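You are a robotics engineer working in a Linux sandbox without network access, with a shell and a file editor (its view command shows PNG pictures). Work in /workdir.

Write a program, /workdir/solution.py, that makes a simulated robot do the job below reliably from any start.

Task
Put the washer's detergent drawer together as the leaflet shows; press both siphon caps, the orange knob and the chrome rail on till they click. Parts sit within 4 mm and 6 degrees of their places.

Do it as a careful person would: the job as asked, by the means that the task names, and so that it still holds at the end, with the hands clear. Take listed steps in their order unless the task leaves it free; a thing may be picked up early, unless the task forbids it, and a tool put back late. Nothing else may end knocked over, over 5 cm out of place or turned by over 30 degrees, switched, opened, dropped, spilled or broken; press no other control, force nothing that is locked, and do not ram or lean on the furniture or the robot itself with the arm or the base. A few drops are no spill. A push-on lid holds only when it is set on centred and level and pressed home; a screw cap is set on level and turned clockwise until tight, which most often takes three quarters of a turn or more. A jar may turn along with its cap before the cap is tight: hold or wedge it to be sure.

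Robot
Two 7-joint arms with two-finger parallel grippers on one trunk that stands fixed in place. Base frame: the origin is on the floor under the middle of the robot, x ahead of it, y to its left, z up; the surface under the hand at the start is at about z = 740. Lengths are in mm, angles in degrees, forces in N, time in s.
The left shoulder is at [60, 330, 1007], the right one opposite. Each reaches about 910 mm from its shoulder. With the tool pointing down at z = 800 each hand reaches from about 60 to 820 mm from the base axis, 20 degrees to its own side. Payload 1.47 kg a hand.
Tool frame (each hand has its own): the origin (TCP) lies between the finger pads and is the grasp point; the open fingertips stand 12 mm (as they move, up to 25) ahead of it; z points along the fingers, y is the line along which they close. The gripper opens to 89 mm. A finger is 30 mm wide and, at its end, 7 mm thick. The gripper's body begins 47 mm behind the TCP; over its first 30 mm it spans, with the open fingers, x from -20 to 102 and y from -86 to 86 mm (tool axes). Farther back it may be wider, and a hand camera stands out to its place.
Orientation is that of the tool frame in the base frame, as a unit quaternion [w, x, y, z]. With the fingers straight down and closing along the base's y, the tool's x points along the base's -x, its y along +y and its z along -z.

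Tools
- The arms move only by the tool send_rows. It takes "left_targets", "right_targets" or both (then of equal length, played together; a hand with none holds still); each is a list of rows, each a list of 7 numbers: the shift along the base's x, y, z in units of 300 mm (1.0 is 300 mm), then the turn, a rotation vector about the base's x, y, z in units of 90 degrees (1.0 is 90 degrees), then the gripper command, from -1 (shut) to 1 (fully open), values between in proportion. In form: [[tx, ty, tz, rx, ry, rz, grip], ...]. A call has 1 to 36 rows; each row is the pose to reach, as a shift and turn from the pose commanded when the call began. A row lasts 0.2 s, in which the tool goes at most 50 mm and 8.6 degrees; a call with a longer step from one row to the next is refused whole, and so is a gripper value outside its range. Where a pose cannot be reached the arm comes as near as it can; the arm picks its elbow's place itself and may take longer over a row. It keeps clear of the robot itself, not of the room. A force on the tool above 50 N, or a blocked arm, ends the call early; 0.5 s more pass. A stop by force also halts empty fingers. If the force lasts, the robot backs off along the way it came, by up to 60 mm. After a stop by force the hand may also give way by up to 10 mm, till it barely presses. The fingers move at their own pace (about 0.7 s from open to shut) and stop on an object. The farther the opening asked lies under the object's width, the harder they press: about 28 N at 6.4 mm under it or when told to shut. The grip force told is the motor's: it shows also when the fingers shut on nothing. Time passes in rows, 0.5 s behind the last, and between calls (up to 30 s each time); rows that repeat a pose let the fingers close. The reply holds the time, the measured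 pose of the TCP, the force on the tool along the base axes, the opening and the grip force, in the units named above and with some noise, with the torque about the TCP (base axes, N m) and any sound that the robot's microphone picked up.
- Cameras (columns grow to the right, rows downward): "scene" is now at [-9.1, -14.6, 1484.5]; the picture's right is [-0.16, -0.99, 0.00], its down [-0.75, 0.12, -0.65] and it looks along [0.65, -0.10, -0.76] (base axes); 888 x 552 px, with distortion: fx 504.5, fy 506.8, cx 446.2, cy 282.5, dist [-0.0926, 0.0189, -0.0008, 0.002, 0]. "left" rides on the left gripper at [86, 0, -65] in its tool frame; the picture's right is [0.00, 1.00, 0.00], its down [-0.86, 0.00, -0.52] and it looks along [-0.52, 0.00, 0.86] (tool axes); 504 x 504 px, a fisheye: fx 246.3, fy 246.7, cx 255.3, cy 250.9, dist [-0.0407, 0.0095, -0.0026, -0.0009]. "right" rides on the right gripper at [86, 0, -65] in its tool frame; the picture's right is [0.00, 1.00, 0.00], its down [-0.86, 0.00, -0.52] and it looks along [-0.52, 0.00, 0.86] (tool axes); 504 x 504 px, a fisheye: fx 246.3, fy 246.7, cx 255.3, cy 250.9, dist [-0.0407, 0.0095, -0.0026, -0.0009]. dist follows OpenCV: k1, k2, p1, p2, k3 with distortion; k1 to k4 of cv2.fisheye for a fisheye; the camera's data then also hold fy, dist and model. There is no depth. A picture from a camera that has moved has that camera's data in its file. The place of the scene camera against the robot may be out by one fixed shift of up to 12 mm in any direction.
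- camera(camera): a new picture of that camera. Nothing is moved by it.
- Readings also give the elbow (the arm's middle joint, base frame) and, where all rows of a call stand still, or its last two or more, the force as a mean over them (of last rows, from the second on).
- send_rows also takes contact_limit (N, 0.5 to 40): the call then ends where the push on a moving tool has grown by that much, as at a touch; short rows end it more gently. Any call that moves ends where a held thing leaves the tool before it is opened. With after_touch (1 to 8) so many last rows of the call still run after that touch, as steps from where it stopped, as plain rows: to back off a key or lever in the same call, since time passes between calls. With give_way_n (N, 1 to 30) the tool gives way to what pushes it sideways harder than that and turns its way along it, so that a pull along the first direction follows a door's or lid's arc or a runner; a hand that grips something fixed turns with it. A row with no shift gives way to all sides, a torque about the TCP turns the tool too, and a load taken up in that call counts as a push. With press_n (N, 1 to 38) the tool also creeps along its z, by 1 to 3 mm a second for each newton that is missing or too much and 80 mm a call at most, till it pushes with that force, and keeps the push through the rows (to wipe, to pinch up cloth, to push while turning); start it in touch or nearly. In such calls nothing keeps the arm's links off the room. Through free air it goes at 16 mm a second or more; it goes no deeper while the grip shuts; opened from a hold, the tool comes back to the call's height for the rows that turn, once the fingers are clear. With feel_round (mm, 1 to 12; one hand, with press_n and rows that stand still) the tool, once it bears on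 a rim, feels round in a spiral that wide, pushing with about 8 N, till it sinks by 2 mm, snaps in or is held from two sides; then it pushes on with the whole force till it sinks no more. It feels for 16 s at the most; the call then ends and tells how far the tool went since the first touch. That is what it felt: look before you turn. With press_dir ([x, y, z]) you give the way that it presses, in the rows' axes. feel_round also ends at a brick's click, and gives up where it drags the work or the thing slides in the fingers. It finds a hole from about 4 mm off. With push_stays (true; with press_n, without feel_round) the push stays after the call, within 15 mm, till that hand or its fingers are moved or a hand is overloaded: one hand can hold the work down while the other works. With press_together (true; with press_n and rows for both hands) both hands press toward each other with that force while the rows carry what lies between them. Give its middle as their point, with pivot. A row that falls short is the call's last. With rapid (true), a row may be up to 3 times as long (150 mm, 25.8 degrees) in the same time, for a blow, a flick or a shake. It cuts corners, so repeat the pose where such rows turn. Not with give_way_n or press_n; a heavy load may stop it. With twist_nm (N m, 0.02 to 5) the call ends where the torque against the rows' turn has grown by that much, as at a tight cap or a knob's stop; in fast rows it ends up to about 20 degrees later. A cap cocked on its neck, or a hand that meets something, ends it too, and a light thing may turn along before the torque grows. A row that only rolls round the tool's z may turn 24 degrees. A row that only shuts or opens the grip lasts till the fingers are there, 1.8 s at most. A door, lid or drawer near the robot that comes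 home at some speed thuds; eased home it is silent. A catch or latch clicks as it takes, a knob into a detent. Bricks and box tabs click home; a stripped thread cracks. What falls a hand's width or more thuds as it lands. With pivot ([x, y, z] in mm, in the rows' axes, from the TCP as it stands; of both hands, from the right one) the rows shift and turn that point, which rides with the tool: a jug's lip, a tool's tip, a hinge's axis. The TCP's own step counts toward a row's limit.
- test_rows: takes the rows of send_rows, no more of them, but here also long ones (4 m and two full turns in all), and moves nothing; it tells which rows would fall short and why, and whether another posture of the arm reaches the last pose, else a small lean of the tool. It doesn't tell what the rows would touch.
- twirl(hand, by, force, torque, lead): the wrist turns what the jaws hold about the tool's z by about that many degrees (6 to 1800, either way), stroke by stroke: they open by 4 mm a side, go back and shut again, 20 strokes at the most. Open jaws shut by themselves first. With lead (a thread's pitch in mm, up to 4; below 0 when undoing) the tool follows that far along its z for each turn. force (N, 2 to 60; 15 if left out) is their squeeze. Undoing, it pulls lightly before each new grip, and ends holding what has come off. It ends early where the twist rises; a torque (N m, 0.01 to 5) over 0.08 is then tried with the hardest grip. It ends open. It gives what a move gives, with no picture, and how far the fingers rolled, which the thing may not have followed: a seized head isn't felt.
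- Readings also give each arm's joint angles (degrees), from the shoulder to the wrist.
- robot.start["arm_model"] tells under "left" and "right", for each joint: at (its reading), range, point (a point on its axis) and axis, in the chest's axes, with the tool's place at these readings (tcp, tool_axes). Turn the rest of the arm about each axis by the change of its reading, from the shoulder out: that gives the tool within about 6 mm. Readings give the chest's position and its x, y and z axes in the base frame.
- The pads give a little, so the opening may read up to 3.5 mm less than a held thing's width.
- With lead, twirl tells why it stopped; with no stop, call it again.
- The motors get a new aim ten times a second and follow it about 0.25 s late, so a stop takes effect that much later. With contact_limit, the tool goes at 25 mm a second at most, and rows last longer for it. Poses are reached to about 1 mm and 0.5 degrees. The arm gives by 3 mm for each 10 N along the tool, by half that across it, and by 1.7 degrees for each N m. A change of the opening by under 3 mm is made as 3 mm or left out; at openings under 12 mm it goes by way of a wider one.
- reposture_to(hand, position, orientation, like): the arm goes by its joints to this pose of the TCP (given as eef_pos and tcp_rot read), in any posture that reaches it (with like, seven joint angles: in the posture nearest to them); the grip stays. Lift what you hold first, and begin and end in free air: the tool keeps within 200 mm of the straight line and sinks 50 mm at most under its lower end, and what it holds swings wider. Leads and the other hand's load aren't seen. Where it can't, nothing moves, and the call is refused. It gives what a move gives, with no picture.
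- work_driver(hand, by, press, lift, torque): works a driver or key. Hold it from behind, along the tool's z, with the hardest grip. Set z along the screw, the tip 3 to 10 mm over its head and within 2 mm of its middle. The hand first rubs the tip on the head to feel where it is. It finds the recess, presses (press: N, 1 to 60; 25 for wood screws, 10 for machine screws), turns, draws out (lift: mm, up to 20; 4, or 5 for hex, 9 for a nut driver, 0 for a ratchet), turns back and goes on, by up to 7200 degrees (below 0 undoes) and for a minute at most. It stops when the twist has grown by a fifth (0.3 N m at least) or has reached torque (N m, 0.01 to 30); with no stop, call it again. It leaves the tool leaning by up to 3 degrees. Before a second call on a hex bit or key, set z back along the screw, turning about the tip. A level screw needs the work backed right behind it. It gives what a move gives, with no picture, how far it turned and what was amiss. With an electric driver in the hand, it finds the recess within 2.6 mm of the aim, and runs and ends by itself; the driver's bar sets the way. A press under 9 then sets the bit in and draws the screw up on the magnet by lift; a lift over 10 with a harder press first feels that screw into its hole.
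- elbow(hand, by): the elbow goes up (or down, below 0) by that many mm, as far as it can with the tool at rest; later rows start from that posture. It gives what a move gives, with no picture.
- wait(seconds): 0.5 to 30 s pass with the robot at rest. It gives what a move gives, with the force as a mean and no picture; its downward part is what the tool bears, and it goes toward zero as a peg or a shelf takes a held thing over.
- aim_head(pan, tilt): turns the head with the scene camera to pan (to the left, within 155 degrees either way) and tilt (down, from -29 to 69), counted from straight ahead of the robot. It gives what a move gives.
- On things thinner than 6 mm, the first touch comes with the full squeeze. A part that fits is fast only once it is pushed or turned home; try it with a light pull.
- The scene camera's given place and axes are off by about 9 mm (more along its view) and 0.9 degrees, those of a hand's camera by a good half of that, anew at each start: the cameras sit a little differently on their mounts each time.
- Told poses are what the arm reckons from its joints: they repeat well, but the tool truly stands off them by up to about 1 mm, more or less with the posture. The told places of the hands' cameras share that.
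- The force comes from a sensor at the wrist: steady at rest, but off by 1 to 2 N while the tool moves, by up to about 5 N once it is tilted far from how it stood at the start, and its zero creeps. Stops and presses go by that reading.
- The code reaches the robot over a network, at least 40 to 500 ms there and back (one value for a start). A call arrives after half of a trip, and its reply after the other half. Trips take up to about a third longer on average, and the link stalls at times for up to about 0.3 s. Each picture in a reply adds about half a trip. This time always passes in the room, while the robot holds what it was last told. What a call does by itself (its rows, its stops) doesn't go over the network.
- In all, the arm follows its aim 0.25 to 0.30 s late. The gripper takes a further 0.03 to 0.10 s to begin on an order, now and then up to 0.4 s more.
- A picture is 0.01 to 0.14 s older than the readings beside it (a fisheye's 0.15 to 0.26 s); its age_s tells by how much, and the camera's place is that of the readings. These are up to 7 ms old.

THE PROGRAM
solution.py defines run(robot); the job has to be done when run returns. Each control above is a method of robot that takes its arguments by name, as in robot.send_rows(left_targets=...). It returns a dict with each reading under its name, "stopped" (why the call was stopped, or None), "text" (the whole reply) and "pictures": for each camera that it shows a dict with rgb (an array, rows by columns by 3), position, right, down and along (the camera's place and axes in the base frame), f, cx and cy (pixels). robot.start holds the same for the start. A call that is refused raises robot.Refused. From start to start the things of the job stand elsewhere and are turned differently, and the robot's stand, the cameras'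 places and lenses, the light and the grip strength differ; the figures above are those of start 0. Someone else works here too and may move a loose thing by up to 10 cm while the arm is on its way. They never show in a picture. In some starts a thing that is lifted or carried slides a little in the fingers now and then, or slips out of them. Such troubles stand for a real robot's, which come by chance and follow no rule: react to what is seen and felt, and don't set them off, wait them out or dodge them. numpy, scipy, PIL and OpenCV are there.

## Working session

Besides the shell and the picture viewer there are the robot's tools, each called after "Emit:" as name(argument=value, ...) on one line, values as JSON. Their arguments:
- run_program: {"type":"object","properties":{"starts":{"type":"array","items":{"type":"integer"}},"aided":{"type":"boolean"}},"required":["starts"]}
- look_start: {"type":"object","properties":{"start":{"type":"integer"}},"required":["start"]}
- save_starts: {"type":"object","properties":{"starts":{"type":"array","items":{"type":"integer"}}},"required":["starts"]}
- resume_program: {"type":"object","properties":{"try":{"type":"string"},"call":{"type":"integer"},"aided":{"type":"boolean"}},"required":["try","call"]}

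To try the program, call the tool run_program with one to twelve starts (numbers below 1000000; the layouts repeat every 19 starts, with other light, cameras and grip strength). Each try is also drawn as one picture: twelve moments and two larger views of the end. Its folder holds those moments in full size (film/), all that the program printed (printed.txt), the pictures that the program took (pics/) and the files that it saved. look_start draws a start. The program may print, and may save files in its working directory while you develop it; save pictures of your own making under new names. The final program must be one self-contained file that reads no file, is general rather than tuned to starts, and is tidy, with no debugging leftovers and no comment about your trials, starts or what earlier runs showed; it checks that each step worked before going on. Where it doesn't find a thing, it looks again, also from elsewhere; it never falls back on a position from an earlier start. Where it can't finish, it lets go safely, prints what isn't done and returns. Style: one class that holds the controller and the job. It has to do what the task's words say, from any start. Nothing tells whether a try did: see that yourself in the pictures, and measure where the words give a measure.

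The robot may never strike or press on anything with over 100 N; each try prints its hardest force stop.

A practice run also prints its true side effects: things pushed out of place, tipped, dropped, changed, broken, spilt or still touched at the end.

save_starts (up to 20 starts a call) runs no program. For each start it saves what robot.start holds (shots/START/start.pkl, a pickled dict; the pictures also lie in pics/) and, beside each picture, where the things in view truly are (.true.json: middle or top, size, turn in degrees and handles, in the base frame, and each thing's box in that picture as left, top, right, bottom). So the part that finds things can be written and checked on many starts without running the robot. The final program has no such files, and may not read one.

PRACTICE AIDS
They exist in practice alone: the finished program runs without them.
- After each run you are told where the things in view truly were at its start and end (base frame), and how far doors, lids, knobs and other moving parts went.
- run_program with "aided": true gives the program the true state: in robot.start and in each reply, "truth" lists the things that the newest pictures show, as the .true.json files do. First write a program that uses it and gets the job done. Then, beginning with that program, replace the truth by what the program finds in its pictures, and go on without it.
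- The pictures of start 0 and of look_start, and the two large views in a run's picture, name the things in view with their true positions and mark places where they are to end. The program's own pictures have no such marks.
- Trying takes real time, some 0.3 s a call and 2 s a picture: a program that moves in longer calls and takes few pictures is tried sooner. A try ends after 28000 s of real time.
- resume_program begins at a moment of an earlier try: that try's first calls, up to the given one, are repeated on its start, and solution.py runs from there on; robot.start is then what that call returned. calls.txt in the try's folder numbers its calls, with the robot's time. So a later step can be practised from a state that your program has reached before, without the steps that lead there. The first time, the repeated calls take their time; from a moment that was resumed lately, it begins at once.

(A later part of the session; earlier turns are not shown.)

```bash
cd /workdir && cat src/4_job.py
```

```text
# ---------------------------------------------------------------- the job

TABLE = 740.0  # roughly; its height is taken by touch
CLEAR = 96.0  # above the table: the parts and the finished drawer are lower than this
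CARRY = 20.0  # the longest step of a row with a part in the hand
CROSS_WALL = np.array([3.25, -7.25, 30.0])  # the shell is carried by this point
END_WALLS = np.array([[3.25, -98.75, 30.0], [3.25, 98.75, 30.0]])  # from too far off, it is drawn by one of these
WALL_JOINT = np.array([-20.25, -7.25, 50.0])  # its height is felt here
NUDGES = ((0, 0), (0, -0.9), (0, 0.9), (1.2, 0), (-1.2, 0))  # tried in turn where a part does not go in
LOOSE = (8, 8, 8, 10, 10, 10)  # how far a fallen part may lie from a guess
FALLS = {"panel": (X * 90, X * -90, X * 0), "rail": (X * 0, X * 90)}  # how the colourless parts may lie
PLAUSIBLE, SURE = 0.55, 0.75  # scores of a fit
ATTEMPTS = 6  # at one step
ROUNDS = 2  # through the leaflet


class Setback(Exception):
    """A step did not go as planned."""


class DrawerAssembly:
    def __init__(self, robot):
        self.robot, self.reading = robot, robot.start
        self.opening = dict.fromkeys(HANDS, OPEN)
        self.mount = dict.fromkeys(("scene", *HANDS), np.eye(4))  # how each camera is off its told place
        self.white = dict.fromkeys(("scene", *HANDS))  # the shell's colour in each camera
        self.table = TABLE
        self.bench = None  # the place on the table to work at
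        self.at = {}  # where each thing was last seen
        self.held = None
        self.fitted = []  # the parts in the shell
        self.home = set()  # those of them that were felt to sit right
        self.fallen = set()
        self.missed = []  # tool poses at which a grasp came to nothing
        self.clicked = False

    # ------------------------------------------------------------ moving

    def tool(self, hand):
        axes = Rotation.from_quat(np.roll(self.reading[f"{hand}_tcp_rot"], -1)).as_matrix()
        return frame(self.reading[f"{hand}_eef_pos"], axes)

    def gap(self, hand):
        return self.reading[f"{hand}_finger_gap"]

    def holding(self, hand):
        return self.held is not None and self.held.hand == hand

    def held_pose(self):
        return self.tool(self.held.hand) @ self.held.pose

    def send(self, hand, poses, **options):
        """Plays the poses, listening for a click and minding that the held part is still there."""
        start, grip = self.tool(hand), 2 * self.opening[hand] / OPEN - 1
        rows = [np.r_[(pose - start)[:3, 3] / 300, spin_vector(pose @ inverse(start)) / 90, grip].tolist()
                for pose in poses]
        self.reading = self.robot.send_rows(**{f"{hand}_targets": rows}, **options)
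        self.clicked |= bool(re.search(r"heard:.*(snap|click)", self.reading["text"]))
        if self.held and (self.gap(self.held.hand) < self.held.width - 6 or "left the tool" in self.reading["text"]):
            name, pose, self.held = self.held.name, self.held_pose(), None
            self.at[name] = self.settled(name, pose)
            self.fallen.add(name)
            raise Setback(f"the {name} slipped out of the fingers")

    def move(self, hand, goal, gap=None, pace=45):
        """Goes to the goal through free air."""
        if gap is not None:
            self.opening[hand] = gap
        poses = path(hand, self.tool(hand), goal, min(pace, CARRY) if self.holding(hand) else pace)
        if len(poses) > 22:
            self.move(hand, poses[len(poses) // 2], pace=pace)
            return self.move(hand, goal, pace=pace)
        self.send(hand, poses + [goal])
        if self.reading["stopped"]:
            raise Setback(self.reading["stopped"])
        tool = self.tool(hand)
        if length((goal - tool)[:3, 3]) > 15 or length(spin_vector(goal @ inverse(tool))) > 5:
            raise Setback(f"the {hand} hand does not reach that far")

    def touch(self, hand, shift, force, pace=2):
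        """Goes slowly by that shift, or until the tool is pushed; returns whether it was."""
        start = self.tool(hand)
        count = int(min(length(shift) / pace + 1, 36))
        self.send(hand, [shifted(start, shift * (n + 1) / count) for n in range(count)], contact_limit=force)
        return bool(self.reading["stopped"])

    def grip(self, hand, gap):
        self.opening[hand] = float(np.clip(gap, 0, OPEN))
        self.send(hand, [self.tool(hand)] * 2)

    def above(self, hand, pose):
        """The pose, raised till the hand and its load pass over everything, and kept within reach."""
        corners = [gripper(26).corners, gripper(round(self.opening[hand])).corners]
        if self.holding(hand):
            corners.append(moved(self.held.pose, SHAPES[self.held.name].corners))
        clear = max([self.table + CLEAR, *(solid[:, 2].max() + 8 for solid in self.solids(self.at))])
        pose = shifted(pose, Z * max(clear - moved(pose, np.vstack(corners))[:, 2].min(), 0))
        return shifted(pose, inward(hand, pose) * max(stretch(hand, pose) - REACH + 10, 0))

    def rise(self, hand):
        goal = self.above(hand, self.tool(hand))
        if goal[2, 3] > self.tool(hand)[2, 3] + 3:
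            self.move(hand, goal, pace=25)

    def travel(self, hand, goal, gap=None):
        """Goes up, across and down to the goal."""
        self.rise(hand)
        over = self.above(hand, goal)
        self.move(hand, over, gap)
        if over[2, 3] > goal[2, 3]:
            self.move(hand, goal, pace=20)

    def park(self, hand):
        if length(self.tool(hand)[:3, 3] - PARKED[hand]) > 20:
            self.travel(hand, frame(PARKED[hand], DOWN))
        self.straighten(hand)

    def straighten(self, hand):
        """Resets an idle arm whose elbow has drifted to one side."""
        if abs(self.reading[f"{hand}_joint angles"][2]) > 40 and not self.holding(hand):
            self.rise(hand)
            self.reset_arm(hand)

    def reset_arm(self, hand):
        """Takes the arm to its waiting place, in a posture with every joint far from its ends."""
        for _ in range(3):
            with suppress(self.robot.Refused):
                tool = self.tool(hand)
                if length(tool[:3, 3] - PARKED[hand]) > 150 or tool[2, 3] < self.table + 200:
                    self.send(hand, path(hand, tool, frame(PARKED[hand], tool[:3, :3]), 45))
                self.reading = self.robot.reposture_to(hand=hand, position=PARKED[hand].tolist(),
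                                                       orientation=[0, 1, 0, 0], like=[0, 0, 0, 115, 0, 65, 0])
                return
            # No way was found from a wound-up posture: unwind the wrist and stand the tool upright first.
            unwind = SIDE[hand] * np.clip(self.reading[f"{hand}_joint angles"][6], -80, 80)
            self.send(hand, path(hand, self.tool(hand), self.tool(hand) @ level(0, 0, 0, unwind), 45))
            self.send(hand, path(hand, self.tool(hand), frame(PARKED[hand], DOWN), 45))

    def make_way(self, hand, point):
        """Takes the other hand away if it is near where this one is to work."""
        if (point[1] - self.tool(OTHER[hand])[1, 3]) * SIDE[hand] < 330:
            self.park(OTHER[hand])
        self.straighten(hand)

    def hand_for(self, point):
        """The hand on the point's side, with its way made clear."""
        hand = "left" if point[1] > 0 else "right"
        self.make_way(hand, point)
        return hand

    def hand_near(self, name):
        return min(HANDS, key=lambda hand: length((self.tool(hand)[:3, 3] - self.middle(name))[:2]))

    # ------------------------------------------------------------ what is where

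    def planes(self, *without):
        return [faces for name, pose in self.at.items() if name not in without and SHAPES[name] is not TRAY
                for faces in planes_at(pose, SHAPES[name].planes)]

    def solids(self, names):
        return [moved(self.at[name], solid) for name in names for solid in SHAPES[name].solids]

    def middle(self, name):
        return moved(self.at[name], SHAPES[name].centre)

    def seat(self, name):
        return self.at["shell"] @ frame(PARTS[name].seat)

    def missing(self):
        return [name for name in PARTS if name not in self.home]

    def tips_at(self, point):
        """The tool pose, square to the shell, with the shut fingertips at that point of it."""
        return self.at["shell"] @ frame(point + Z * fingertip(0), DOWN)

    def set_shell(self, pose):
        self.at["shell"] = level(*pose[:2, 3], self.table, bearing(pose[:3, 0]))
        self.at.update({name: self.seat(name) for name in self.fitted})

    def floor(self, point):
        """The height of the tray or table under the point."""
        on_tray = any((np.abs(moved(inverse(self.at[f"{side} tray"]), point)[:2]) < (125, 120)).all() for side in HANDS)
        return self.table + 4 * on_tray

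    def settled(self, name, pose):
        """The pose, lowered or raised till the part touches the tray or table."""
        corners = moved(pose, SHAPES[name].corners)
        return shifted(pose, Z * (self.floor(corners.mean(0)) - corners[:, 2].min()))

    def room(self, pose, gap, names):
        """How far the gripper stays from the table and from these things."""
        hand = gripper(round(gap))
        points = moved(pose, hand.points)
        least = points[:, 2].min() - self.table
        for name in names:
            model, place = SHAPES[name], self.at[name]
            own = moved(inverse(place), points)
            near = ((own > model.corners.min(0) - 8) & (own < model.corners.max(0) + 8)).all(1)
            if near.any():
                least = min(least, clearance(own[near], model.planes).min(),
                            clearance(moved(inverse(pose) @ place, model.points), hand.planes).min())
        return least

    # ------------------------------------------------------------ looking

    def picture(self, camera):
        shot = self.robot.camera(camera=camera)["pictures"][camera]
        axes = Rotation.from_matrix(np.array([shot["right"], shot["down"], shot["along"]]).T).as_matrix()
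        lens = np.array([shot["f"], shot["fy"], shot["cx"], shot["cy"], *shot["dist"]])
        blockers = [planes_of(moved(self.tool(hand), solid)) for hand in HANDS
                    for solid in gripper_solids(self.gap(hand))]
        return View(np.ascontiguousarray(shot["rgb"]), frame(shot["position"], axes) @ self.mount[camera], lens,
                    camera != "scene", self.white[camera], blockers)

    def find_large(self, name, view, centre, half):
        """The best fit for the shell or a tray within that stretch of the table."""
        spread = (12, 12, 12, 1, 1, 5) if name == "shell" else (10, 10, 1, 0.3, 0.3, 5)
        guesses = outline_guesses(name, level(0, 0, self.table), view, centre[:2], half, 3)
        found = best_fit(fit(name, guess, [view], spread) for guess in guesses)
        sight = found.pose[:3, 3] + 30 * Z - view.pose[:3, 3]
        place = found.pose[:3, 3] + sight * (self.table - found.pose[2, 3]) / sight[2]
        return found._replace(pose=level(*place, bearing(found.pose[:3, 0])))

    def survey(self):
        """Finds the shell with the head's camera, and returns the picture."""
        for pan, tilt in ((0, 52), (15, 46), (-15, 46)):
            self.reading = self.robot.aim_head(pan=pan, tilt=tilt)
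            view = self.picture("scene")
            found = self.find_large("shell", view, (530, 0), (290, 320))
            if found.score > 0.45:
                self.set_shell(found.pose)
                return view
        raise Setback("the shell is not to be seen")

    def find_shell(self, hand):
        """Finds the shell from close above, and returns the picture; asks the head's camera if it is gone."""
        for _ in range(2):
            self.travel(hand, overlooking(hand, moved(self.at["shell"], Z * 50), 230), gap=OPEN)
            view = self.picture(hand)
            found = self.find_large("shell", view, self.at["shell"][:3, 3], (125, 125))
            if found.score > 0.6:
                self.set_shell(found.pose)
                return view
            self.park(hand)
            self.survey()
        raise Setback("the shell is not where it seemed to be")

    def refit_shell(self, views, covers=()):
        """Brings the shell's place up to date from these pictures."""
        found = fit("shell", self.at["shell"], views, (5, 5, 0.5, 0.2, 0.2, 2), [*self.planes("shell"), *covers])
        if found.score < 0.5:
            raise Setback("the shell has been moved")
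        self.set_shell(found.pose)

    def patches(self, name, view, centre):
        """The patches of the part's colour outside the fitted parts, the one nearest to the centre first."""
        return sorted(colour_patches(name, view, self.table + 30, self.solids(self.fitted)),
                      key=lambda patch: length((patch.spot - centre)[:2]))

    def guesses(self, name, view, centre, turns):
        """Rough poses for a loose part that rests in one of these turns."""
        rests = [resting(name, turn) for turn in turns]
        if name in COLOURS:
            return best_covers([cover for patch, rest in product(self.patches(name, view, centre), rests)
                                for cover in resting_covers(name, rest, patch, self.floor(patch.spot))], 4)
        known = [planes_of(solid) for solid in self.solids(["shell", *self.fitted])]
        if name == "rail":
            known += [faces for side in HANDS for faces in planes_at(self.at[f"{side} tray"], TRAY.planes[1:])]
        return [pose for rest in rests for pose in outline_guesses(
            name, shifted(rest, Z * self.floor(centre)), view, centre[:2], (130, 130), 3, known)]

    def fits(self, name, guesses, views, spread, **options):
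        """The fits from these guesses, but for those that would have the white panel where nothing white is."""
        found = (fit(name, guess, views, spread, self.planes(name), **options) for guess in guesses)
        return [one for one in found
                if name != "panel" or white_share(pixels_of(name, one.pose, views[0]), views[0].white) > 0.6]

    def likeliest(self, name, fits, views):
        """Of fits with much the same outline, the one that also has the part's openings right."""
        return max(fits, key=lambda found: found.score + openings_show(name, found.pose, views, self.planes(name)))

    def locate(self, name, view, centre):
        """The best fit for a loose part: where it was, or else, unless it fell, resting as it was supplied."""
        spread = (8, 8, 0.7, 3, 3, 10) if SHAPES[name] is CAP else (8, 8, 0.3, 0.2, 0.2, 10)
        last = [self.at[name]] if name in self.at else []
        if name in self.fallen:
            return best_fit(self.fits(name, last, [view], spread))
        found = best_fit(self.fits(name, both_ways(name, [self.settled(name, pose) for pose in last]), [view], spread))
        if found.score < 0.7:
< truncated lines 290-545 >
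... zip(self.solids([other]), planes_at(
            self.at[other], SHAPES[other].planes)) if solid[:, 2].max() > corners[:, 2].min() + 3]

        def freedom(tool, shift):
            return (min(3, *(self.room(shifted(tool, shift * share), 0, around) for share in (0, 0.5, 1))),
                    sum(clearance(corners + shift * share, taken).min() for share in (0.25, 0.5, 1)))

        tools = [frame(top + Z * fingertip(0), tool_axes(ahead + turn)) for turn in (0, 45, -45, 90)]
        tool, shift = max(product(tools, lathe([(45, 0)], step=30)), key=lambda way: freedom(*way))
        self.travel(hand, shifted(tool, Z * 10), gap=0)
        self.touch(hand, Z * -25, 3)
        self.send(hand, [shifted(self.tool(hand), shift * max(n, 0) / 10) for n in range(-4, 11)], press_n=5)
        self.at[name] = shifted(self.at[name], shift)
        self.fallen.add(name)
        self.missed.clear()

    def take(self, name):
        """Picks the part up, after a last look from just above it."""
        grasp = self.choose_grasp(name, HANDS)
        if not grasp:
            self.drag(name)
            raise Setback(f"there was no room to take the {name}")
        hand = grasp.hand
        self.make_way(hand, self.middle(name))
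        try:
            for _ in range(4):
                self.travel(hand, grasp.tool @ frame(Z * -HOVER), gap=grasp.opening)
                if not self.observe(self.picture(hand), self.middle(name), name):
                    raise Setback(f"the {name} is gone from where it was")
                better = self.choose_grasp(name, [hand])
                if not better:
                    raise Setback(f"from close by, there is no room to take the {name}")
                grasp = better
                change = inverse(self.tool(hand)) @ grasp.tool @ frame(Z * -HOVER)
                if length(change[:3, 3]) < 15 and length(spin_vector(change)) < 15:
                    break
            else:
                raise Setback(f"the {name} is seen in a new place each time")
            self.move(hand, grasp.tool @ frame(Z * -30), gap=grasp.opening, pace=20)
            self.close_on(hand, name, grasp.tool, grasp.held, grasp.width)
        except Setback:
            self.missed.append(grasp.tool)
            raise
        self.missed.clear()
        del self.at[name]
        self.move(hand, shifted(self.tool(hand), Z * 22), pace=6)

    def close_on(self, hand, name, tool, held, width):
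        """Goes the last of the way to the grasp by touch, and shuts the fingers on the part."""
        self.touch(hand, (tool - self.tool(hand))[:3, 3], 5, pace=4)
        short = (inverse(self.tool(hand)) @ tool)[:3, 3]
        if length(short) > 4:
            raise Setback(f"the fingers met something on the way to the {name}")
        self.grip(hand, width - 10)
        if not -4 < self.gap(hand) - width < 2.5:
            raise Setback(f"the fingers did not close on the {name}")
        self.held = Hold(hand, name, shifted(held, short * [1, 0, 1]), self.gap(hand))

    def middle_ground(self):
        """A point of the bare table between the trays."""
        return np.array([max(self.bench[0] + 170, 540), np.mean([self.at[f"{side} tray"][1, 3] for side in HANDS]),
                         self.table])

    def laid_at(self, spot):
        """The tool pose that has the held part level just over the spot.

        As far as the wrist allows, a standing part faces as in the shell, and a lying one points at the other hand.
        """
        hand, name, held, _ = self.held
        axes, model = DOWN @ held[:3, :3], SHAPES[name]
        up = max(np.vstack([axes.T, -axes.T]), key=lambda axis: axis[2])
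        if name in ROUND and abs(axes[2, 2]) < 0.7:
            up = Z - axes[:, 2] * axes[2, 2]
        ahead = bearing(spot - SHOULDER[hand])
        turn = -bearing(axes[:, 0]) if abs(axes[2, 2]) > 0.7 else -90 * SIDE[hand] - bearing(axes[:, 2])
        heading = ahead + np.clip(wrap(turn - ahead), -TWIST, TWIST)
        goal = frame(axes=spin(Z * heading) @ spin(turn_onto(up, Z)) @ DOWN) @ held
        goal = shifted(goal, spot - moved(goal, model.centre))
        return shifted(goal, Z * (self.table + 14 - moved(goal, model.corners)[:, 2].min())) @ inverse(held)

    def put_down(self):
        """Puts any held part on the bare table, between the trays or else beside the shell."""
        if not self.held:
            return
        hand, name = self.held[:2]
        sign, radius = SIDE[hand], np.ptp(SHAPES[name].corners, axis=0).max() / 2 + 45
        spots = [self.middle_ground() + (x, y * sign, 0) for x, y in product((0, 30, 60), (0, 30, 60, -30))]
        spots += [self.bench + (0, y * sign, 0) for y in range(190, 340, 20)]
        taken = [faces for other, pose in self.at.items() for faces in planes_at(pose, SHAPES[other].planes)]
        spot = max(spots, key=lambda spot: (stretch(hand, self.laid_at(spot)) < REACH - 15,
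                                            min(clearance(np.array([spot + 3 * Z]), taken)[0], radius)))
        self.park(OTHER[hand])
        self.travel(hand, self.laid_at(spot))
        self.touch(hand, Z * -22, 2)
        self.fallen.add(name)
        self.release(16)

    def release(self, margin):
        hand, name = self.held[:2]
        self.at[name], self.held = self.held_pose(), None
        self.grip(hand, self.gap(hand) + margin)
        self.move(hand, shifted(self.tool(hand), Z * 25), pace=10)

    def let_go(self):
        """Lowers a part that cannot be carried anywhere onto what lies under it."""
        if self.held:
            self.touch(self.held.hand, Z * (self.table - self.held_pose()[2, 3] - 100), 3, pace=8)
            self.release(16)

    def hand_over(self, grasp):
        """Passes the held part to the other hand, which takes it by its top in that grasp."""
        giver, name, held, _ = self.held
        taker, axes = grasp.hand, meeting_axes(giver, grasp.tool)
        wanted = inverse(held) @ grasp.tool
        meeting = frame(self.middle_ground() - axes @ moved(held, SHAPES[name].centre), axes)
        lift = max((self.above(hand, pose) - pose)[2, 3] for hand, pose in ((giver, meeting), (taker, meeting @ grasp.tool)))
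        self.park(taker)
        self.travel(giver, shifted(meeting, Z * lift))
        try:
            for back in (110, 45):
                self.move(taker, self.held_pose() @ wanted @ frame(Z * -back), grasp.opening, pace=back * 0.4)
                self.find_in_hand([self.picture(hand) for hand in HANDS])
            self.move(taker, self.held_pose() @ wanted @ frame(Z * -30), pace=15)
            self.close_on(taker, name, self.held_pose() @ wanted, grasp.held, grasp.width)
        finally:
            idle = giver if self.holding(taker) else taker
            self.grip(idle, self.gap(idle) + 16)
            self.move(idle, self.tool(idle) @ frame(Z * -70), pace=15)
            self.park(idle)
            if self.holding(giver):
                self.put_down()

    def fetch(self, name):
        """Ends with the part held so that it can be put in; takes a new grip on it as often as that needs."""
        for _ in range(6):
            if not self.held:
                self.search(name)
                self.take(name)
            if self.can_put_in(*self.held):
                return
            grasp = self.passing(*self.held)
            if grasp:
                self.hand_over(grasp)
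            else:
                self.put_down()
        raise Setback(f"the {name} cannot be taken the right way up")

    # ------------------------------------------------------------ fitting a part

    def watch(self, hand, point):
        """Turns the hand's camera on that point of the shell, from the hand's own side."""
        self.travel(hand, looking_at(moved(self.at["shell"], point), 290, 90 * SIDE[hand], -29), gap=OPEN)

    def measure(self):
        """Measures the held part against the shell with both hands' cameras."""
        views = [self.picture(hand) for hand in HANDS]
        covers = planes_at(self.held_pose(), SHAPES[self.held.name].planes)
        self.refit_shell(views, covers)
        shell, covers = self.at["shell"], covers + self.planes("shell")
        seen = [fit("shell", shell, [view], (0.7, 0.7, 0.7, 0.1, 0.1, 0.2), covers, reaches=(3, 2)) for view in views]
        if not self.find_in_hand([view._replace(pose=shell @ inverse(found.pose) @ view.pose)
                                  for view, found in zip(views, seen)]):
            self.put_down()
            raise Setback("the part is not to be made out in the hand")

    def over_seat(self, height):
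        """The tool pose that holds the part square over its seat, its underside at that height in the shell."""
        name = self.held.name
        return shifted(self.seat(name), Z * (height - PARTS[name].seat[2])) @ inverse(self.held.pose)

    def line_up(self):
        """Brings the held part to just above its seat, till the pictures show it there."""
        hand, entry = self.held.hand, PARTS[self.held.name].entry
        for _ in range(4):
            self.measure()
            if not placeable(self.held.pose):
                raise Setback(f"the {self.held.name} sits the wrong way round in the fingers")
            goal, tool = self.over_seat(entry), self.tool(hand)
            self.move(hand, goal, pace=15)
            if length((goal - tool)[:3, 3] * [1, 1, 0.2]) < 1.5 and length(spin_vector(goal @ inverse(tool))) < 1.5:
                return

    def put_in(self):
        """Lowers the held part into its seat by touch, and lets go only once it is in."""
        hand, name, _, width = self.held
        part, watcher = PARTS[name], OTHER[hand]
        self.park(watcher)
        self.travel(hand, self.above(hand, self.over_seat(part.entry)))
        self.watch(watcher, (*part.seat[:2], part.entry + 15))
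        for nudge in NUDGES:
            self.line_up()
            if any(nudge):
                self.move(hand, shifted(self.over_seat(part.entry), self.at["shell"][:3, :2] @ nudge), pace=10)
            early = self.release_height(name, self.held.pose, width) or 0
            self.touch(hand, Z * (part.seat[2] + (early or -7) - part.entry), 12)
            proud = (self.held_pose() - self.seat(name))[2, 3]
            if proud < -5:
                raise Setback(f"there is nothing under the {name} to take it")
            if proud < early + 6.5:
                self.release(6)
                self.fitted.append(name)
                self.at[name] = self.seat(name)
                return
            self.move(hand, self.over_seat(part.entry), pace=10)
        self.put_down()
        raise Setback(f"the {name} does not go in")

    def press(self, name):
        """Feels with shut fingers how high the part stands, and pushes it home: if it snaps on, till it clicks."""
        part, hand = PARTS[name], self.hand_near(name)
        top = moved(frame(part.seat), part.top)
        self.home.discard(name)
        self.travel(hand, self.tips_at(top + Z * 32), gap=0)
        self.refit_shell([self.picture(hand)])
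        home = self.tips_at(top)
        self.move(hand, shifted(home, Z * (part.early + 10)), pace=15)
        touched = self.touch(hand, Z * -(part.early + 18), 4)
        for _ in range(3):
            proud = (self.tool(hand) - home)[2, 3]
            if not touched or proud < -3:
                break
            if proud < 2.5 and (self.clicked or not part.snaps):
                self.home.add(name)
                return self.move(hand, shifted(home, Z * 25), pace=12)
            # The arm yields outward under the push; the slant makes up for that.
            touched = self.touch(hand, 32 * (0.18 * inward(hand, home) - Z), 38 if part.snaps and proud < 4 else 15, 1.5)
        self.fitted.remove(name)
        self.fallen.add(name)
        raise Setback(f"the {name} is not home")

    def fit_part(self, name):
        if name not in self.fitted:
            self.fetch(name)
            self.clicked = False
            self.put_in()
        self.press(name)

    def inspect(self):
        """Looks at the drawer from both sides, and feels for every part that does not show in its seat."""
        self.put_down()
        for hand in sorted(HANDS, key=lambda hand: abs(self.tool(hand)[1, 3])):
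            self.watch(hand, (0, 0, 50))
        views = [self.picture(hand) for hand in HANDS]
        self.refit_shell(views)
        for name in [name for name in self.fitted if name in self.home]:
            found = fit(name, self.seat(name), views, (3, 3, 3, 2, 2, 2), self.planes(name))
            off = length(moved(found.pose, SHAPES[name].centre) - self.middle(name))
            if (found.score < 0.35 or off > 4) and not (name == "panel" and "rail" in self.fitted):
                self.clicked = True
                self.press(name)

    # ------------------------------------------------------------ the whole job

    def stand_back(self):
        """Lets go of whatever the fingers have met and takes both arms to their waiting places."""
        for hand in HANDS:
            if not self.holding(hand) and self.opening[hand] < self.gap(hand) - 1:
                self.grip(hand, self.gap(hand) + 10)
        for hand in sorted(HANDS, key=self.holding):
            self.rise(hand)
            self.reset_arm(hand)

    def persist(self, step, *arguments):
        """Does the step; after a setback it stands back, finds the shell again and begins the step afresh."""
        for attempt in range(ATTEMPTS):
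            try:
                if attempt:
                    self.stand_back()
                if attempt and self.bench is not None:
                    self.find_shell(OTHER[self.held.hand] if self.held else self.hand_for(self.middle("shell")))
                return step(*arguments)
            except (Setback, self.robot.Refused) as setback:
                print(f"Setback: {setback}.")
        raise Setback

    def prepare(self):
        for step in (self.look_around, self.bring_shell, self.feel_table):
            self.persist(step)
        first = self.hand_near("shell")
        for hand in (first, OTHER[first]):
            self.persist(self.calibrate, hand)

    def assemble(self):
        """Fits the parts in their order, and does again what the last look shows to have come undone."""
        for _ in range(ROUNDS):
            with suppress(Setback):
                for name in self.missing():
                    self.persist(self.fit_part, name)
            self.persist(self.inspect)
            if not self.missing():
                return

    def run(self):
        with suppress(Setback):
            self.prepare()
            self.assemble()
        for step in (self.put_down, self.let_go, self.stand_back):
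            with suppress(Setback, self.robot.Refused):
                step()
        print(f"Not done: {', '.join(self.missing())}." if self.missing() else "The drawer is put together.")


def run(robot):
    DrawerAssembly(robot).run()
```

```bash
cd /workdir && sed -n 286,548p src/4_job.py
```

```text
        if name in self.fallen:
            return best_fit(self.fits(name, last, [view], spread))
        found = best_fit(self.fits(name, both_ways(name, [self.settled(name, pose) for pose in last]), [view], spread))
        if found.score < 0.7:
            guesses = both_ways(name, self.guesses(name, view, centre, [PARTS[name].rest]))
            found = best_fit([found, *self.fits(name, guesses, [view], spread)])
        return found

    def observe(self, view, centre, wanted):
        """Notes the loose things near the centre; returns how well the wanted part is seen."""
        side = "left" if centre[1] > 0 else "right"
        tray = f"{side} tray"
        found = best_fit(fit(tray, self.at[tray] @ level(0, 0, 0, turn), [view], (15, 15, 0.3, 0.2, 0.2, 5),
                             reaches=(25, 12, 6, 3, 2)) for turn in (0, 90))
        if found.score > 0.5:
            self.at[tray] = found.pose
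        seen = 0.0
        for name, part in PARTS.items():
            near = length((self.middle(name) - centre)[:2]) < 200 if name in self.at else part.side == side
            if name == wanted or near and name not in (*self.fitted, "rail"):
                found = self.locate(name, view, centre)
                if found.score > (PLAUSIBLE - 0.15 * (name in self.fallen)):
                    self.at[name] = found.pose
                    seen = found.score if name == wanted else seen
        return seen

    def look_down(self, centre, heading=0.0):
        hand = self.hand_for(centre)
        self.travel(hand, overlooking(hand, centre, 270, heading), gap=OPEN)
        return self.picture(hand)

    def find_resting(self, name, centre):
        """Looks for the part, resting as supplied; a doubtful find counts only if it shows from another side too."""
        for heading in (0, 35, -35):
            seen = self.observe(self.look_down(centre, heading), centre, name)
            if 0 < seen < SURE:
                place = self.middle(name)
                seen = self.observe(self.look_down(place - 40 * X, 0 if heading else 35), place, name)
                if seen and length(self.middle(name) - place) < 6:
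                    return True
            if seen >= SURE:
                return True
        return False

    def sightings(self, name, view, centre):
        """The places near the centre at which something like the part shows."""
        if name in COLOURS:
            return [patch.spot for patch in self.patches(name, view, centre) if length(patch.spot - centre) < 220]
        found = best_fit(self.fits(name, self.guesses(name, view, centre, FALLS[name]), [view], LOOSE))
        return [moved(found.pose, SHAPES[name].centre)] if found.score > 0.45 else []

    def examine(self, name, spot):
        """Looks at the spot from above and from three sides; returns whether the part lies there, in whatever way."""
        views, hand = [self.look_down(spot)], self.hand_for(spot)
        self.observe(views[0], spot, None)
        for heading in bearing(spot - SHOULDER[hand]) + np.array([110, 0, -110]):
            with suppress(Setback):
                self.travel(hand, self.above(hand, looking_at(spot, 240, heading)))
            views.append(self.picture(hand))
        if name in COLOURS:
            patches = [patch for view in views for patch in self.patches(name, view, spot)[:1]
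                       if length(patch.spot - spot) < 80]
            guesses = tumbled_guesses(name, patches) if len(patches) > 1 else []
        else:
            guesses = self.guesses(name, views[0], spot, FALLS[name])
        found = best_fit(self.fits(name, guesses, views, LOOSE, reaches=(14, 8, 5, 3, 2, 2)))
        if found.score > 0.45:
            alike = self.fits(name, look_alikes(name, found.pose), views, LOOSE)
            self.at[name] = self.likeliest(name, [found, *alike], views).pose
        return found.score > 0.45

    def search(self, name):
        """Looks for the part where it should be, and then all over the table."""
        likely = self.middle(name) if name in self.at else self.at[f"{PARTS[name].side} tray"][:3, 3]
        if name not in self.fallen and self.find_resting(name, likely):
            return
        self.fallen.add(name)
        self.at.pop(name, None)
        sweep = [self.bench + (x, y, 0) for x, y in product((-20, 150, 320), range(-540, 400, 180))]
        examined = []
        for centre in sorted([likely, *sweep], key=lambda spot: length(spot - likely)):
            for spot in self.sightings(name, self.look_down(centre), centre):
                if all(length(spot - other) > 30 for other in examined):
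                    examined.append(spot)
                    if self.examine(name, spot):
                        return
        raise Setback(f"the {name} is not to be seen")

    def find_in_hand(self, views):
        """Measures how the held part has slid or swung between the flat pads; returns whether it was made out."""
        hand, name, held, _ = self.held
        tool, found = self.tool(hand), best_fit([])

        def fit_from(guess, slide=4.0):
            return fit(name, guess, views, (4, 1, slide, 0.04, 3, 0.04), self.planes(), axes=tool[:3, :3])

        for slide, swing in product((0, 9), (0, 12, -12)):
            if found.score < 0.7:
                other = fit_from(tool @ nudged(held, np.r_[Z * slide, Y * swing], Z * 15))
                found = other if other.score > found.score + 0.05 else found
        if found.score < 0.33:
            return False
        if held[2, 2] < -0.95 and length((found.pose - tool @ held)[:3, 3]) < 2.5:
            # It has not slid, so the grasp from above tells its height better than the pictures do.
            found = fit_from(tool @ held, slide=0.05)
        if name == "panel":
            found = self.likeliest(name, [found, fit_from(look_alikes(name, found.pose)[1])], views)
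        self.held = self.held._replace(pose=inverse(tool) @ found.pose)
        return True

    # ------------------------------------------------------------ getting ready

    def look_around(self):
        """Finds the shell, the trays, and a place to work at within easy reach of both hands."""
        for hand in HANDS:
            self.reset_arm(hand)
        view = self.survey()
        for side in HANDS:
            self.at[f"{side} tray"] = self.find_large(f"{side} tray", view, (620, 260 * SIDE[side]), (200, 200)).pose
        self.bench = self.find_bench(view)

    def find_bench(self, view):
        """The nearest place at which the finished drawer has bare table all round it."""
        image, valid, grid = from_above(view, (450, 0), (300, 500), self.table, 5)
        shell = cv2.dilate(outline_mask(view, [moved(self.at["shell"], SHAPES["shell"].corners)]), np.ones((9, 9)))
        white = np.median(pixels_of("shell", self.at["shell"], view), axis=0)
        bare = valid & (length(chroma(image) - chroma(white) - WOOD, axis=-1) < 0.17)
        taken = np.float32(~bare & (sample(shell, project(view, grid)) == 0))
        taken = cv2.blur(cv2.morphologyEx(taken, cv2.MORPH_OPEN, np.ones((3, 3))), (63, 51), anchor=(34, 19))
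        return grid.reshape(-1, 3)[np.argmin(20000 * taken + length((grid[..., :2] - (430, 0)) * (1, 3), axis=-1))]

    def bring_shell(self):
        """Sets the shell down at the place of work, its front toward the right hand."""
        hand = self.hand_for(self.middle("shell"))
        for _ in range(4):
            view = self.find_shell(hand)
            shell = self.at["shell"]
            if length((shell[:3, 3] - self.bench)[:2]) < 30 and abs(bearing(shell[:3, 0])) < 10:
                return
            far = stretch(hand, self.tips_at(CROSS_WALL)) > REACH - 10
            wall = min(END_WALLS, key=lambda wall: moved(shell, wall)[0]) if far else CROSS_WALL
            self.travel(hand, self.tips_at(wall + Z * 45), gap=24)
            self.align(hand, [view, self.picture(hand)])
            self.move(hand, self.tips_at(wall + Z * 36), pace=20)
            if self.touch(hand, Z * -36, 6, pace=4):
                raise Setback("the fingers landed on the shell")
            self.grip(hand, 0)
            tool = self.tool(hand)
            held = inverse(tool) @ self.at["shell"]
            goal = shifted(level(*self.bench) @ inverse(held), Z * 35)
            try:
                if far:
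                    self.move(hand, shifted(tool, Z * 3 - X * 110), pace=12)
                else:
                    self.move(hand, shifted(tool, Z * 35), pace=12)
                    self.move(hand, frame(goal[:3, 3], tool[:3, :3]), pace=CARRY)
                    self.move(hand, goal)
            finally:
                self.touch(hand, Z * -45, 4, pace=4)
                self.set_shell(self.tool(hand) @ held)
                self.grip(hand, 24)
        raise Setback("the shell does not stay at the place of work")

    def feel_table(self):
        """Takes the table's height from a light touch on the shell's walls."""
        hand = self.hand_near("shell")
        self.travel(hand, self.tips_at(WALL_JOINT + Z * 14), gap=0)
        if not self.touch(hand, Z * -26, 3):
            raise Setback("the shell is not under the fingers")
        self.table = self.tool(hand)[2, 3] - fingertip(0) - WALL_JOINT[2]
        self.set_shell(self.at["shell"])

    def calibrate(self, hand):
        """Takes views of the shell from all round, to learn the hand's camera by them."""
        self.park(OTHER[hand])
        views = []
        for heading, pitch, aside in ((-90, 0, (60, 0)), (-30, 31, (-30, -70)), (30, -10, (-30, 70)), (90, 0, (60, 0))):
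            self.travel(hand, looking_at(moved(self.at["shell"], (*aside, 50)), 220, heading, pitch), gap=OPEN)
            views.append(self.picture(hand))
        self.align(hand, views)
        self.white[hand] = np.median(np.vstack([pixels_of("shell", self.at["shell"], view) for view in views]), axis=0)

    def align(self, hand, views):
        """Finds the shell's place and the camera's seat on its mount together, from views from different sides."""
        singles = [fit("shell", self.at["shell"], [view], (15, 15, 15, 2, 2, 5), reaches=(16, 8, 5, 3, 2))
                   for view in views]
        matches = [single.matches[0] for single in singles]
        guess = level(*singles[0].pose[:2, 3], self.table, bearing(singles[0].pose[:3, 0]))

        def state(x):
            return nudged(guess, x[:6], guess[:3, 3]), frame(x[6:9], spin(x[9:]))

        def residuals(x):
            shell, mount = state(x)
            return np.concatenate([misses(view._replace(pose=view.pose @ mount), shell, match)
                                   for view, match in zip(views, matches)])

        x = np.zeros(12)
        for scale in (10, 2, 0.6):
            x = solve(residuals, x, np.array([30, 30, 0.03, 0.02, 0.02, 5, 5, 5, 10, 1, 1, 1]),
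                      np.concatenate([match.weights for match in matches]), scale)
        if min(single.score for single in singles) < 0.5 or np.mean(np.abs(residuals(x)) < 1) < 0.7:
            raise Setback("the views of the shell do not agree")
        shell, change = state(x)
        self.set_shell(shell)
        self.mount[hand] = self.mount[hand] @ change

    # ------------------------------------------------------------ taking a part

    def release_height(self, name, held, width):
        """How far above its seat the fingers still have room to let go of the part; None if nowhere."""
        return next((early for early in range(0, PARTS[name].early + 1, 2) if self.room(
            shifted(self.seat(name), Z * early) @ inverse(held), width + 5, ["shell", *self.fitted]) > 1), None)

    def can_put_in(self, hand, name, held, width):
        """Whether a part so held can be set in its seat without leaning toward the other hand."""
        tool = self.seat(name) @ inverse(held)
        return (placeable(held) and stretch(hand, tool) < REACH - 20 and tool[1, 2] * SIDE[hand] < 0.3
                and self.release_height(name, held, width) is not None)

    def passing(self, giver, name, held, width):
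        """How the other hand best takes a part that is held so; None if its fingers find no room."""
        for grasp in sorted(takings(giver, name, held), key=lambda grasp: grasp.cost):
            opening = min(grasp.width + 18, OPEN)
            if (apart(grasp.tool, grasp.width, width) > 2.5
                    and all(apart(grasp.tool @ frame(Z * -back), opening, width) > 1.2 for back in (0, 15, 45))
                    and all(apart(shifted(grasp.tool, Z * back), grasp.width, width + 16) > 1.2 for back in (0, 15, 45))
                    and (grasp.then == "put down" or self.can_put_in(grasp.hand, name, grasp.held, grasp.width))):
                return grasp._replace(opening=opening)
        return None

    def was_missed(self, tool):
        return any(length((tool - missed)[:3, 3]) < 5 and length(spin_vector(tool @ inverse(missed))) < 10
                   for missed in self.missed)

    def choose_grasp(self, name, hands):
        """The easiest grasp that keeps the fingers off everything else, there and in what follows; or None."""
        around = [other for other in self.at if other != name]
        follows = {"put in": self.can_put_in, "hand over": self.passing, "put down": lambda *_: True}
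        options = [grasp for hand in hands for grasp in grasps(name, hand, self.at[name], self.tool(hand))]
        dead_ends = set()
        for grasp in sorted(options, key=lambda grasp: grasp.cost):
            kind = (grasp.then, grasp.hand, *(grasp.held * [10, 10, 10, 1]).round().ravel())
            if kind in dead_ends or self.was_missed(grasp.tool) or self.room(grasp.tool, grasp.width, around) < 1.2:
                continue
            opening = next((gap for gap in (min(grasp.width + 18, OPEN), grasp.width + 10) if all(
                self.room(grasp.tool @ frame(Z * -back), gap, self.at) > 1.2 for back in (0, 12, 30, 60))), None)
            if opening:
                if follows[grasp.then](grasp.hand, name, grasp.held, grasp.width):
                    return grasp._replace(opening=opening)
                dead_ends.add(kind)
        return None

    def drag(self, name):
        """Presses on the part with shut fingers and draws it to where there is most room round it."""
        corners, around = moved(self.at[name], SHAPES[name].corners), [other for other in self.at if other != name]
        top = np.append(self.middle(name)[:2], corners[:, 2].max())
        hand = self.hand_for(top)
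        ahead = bearing(top - SHOULDER[hand])
        taken = [faces for other in around for solid, faces in zip(self.solids([other]), planes_at(
            self.at[other], SHAPES[other].planes)) if solid[:, 2].max() > corners[:, 2].min() + 3]

        def freedom(tool, shift):
```

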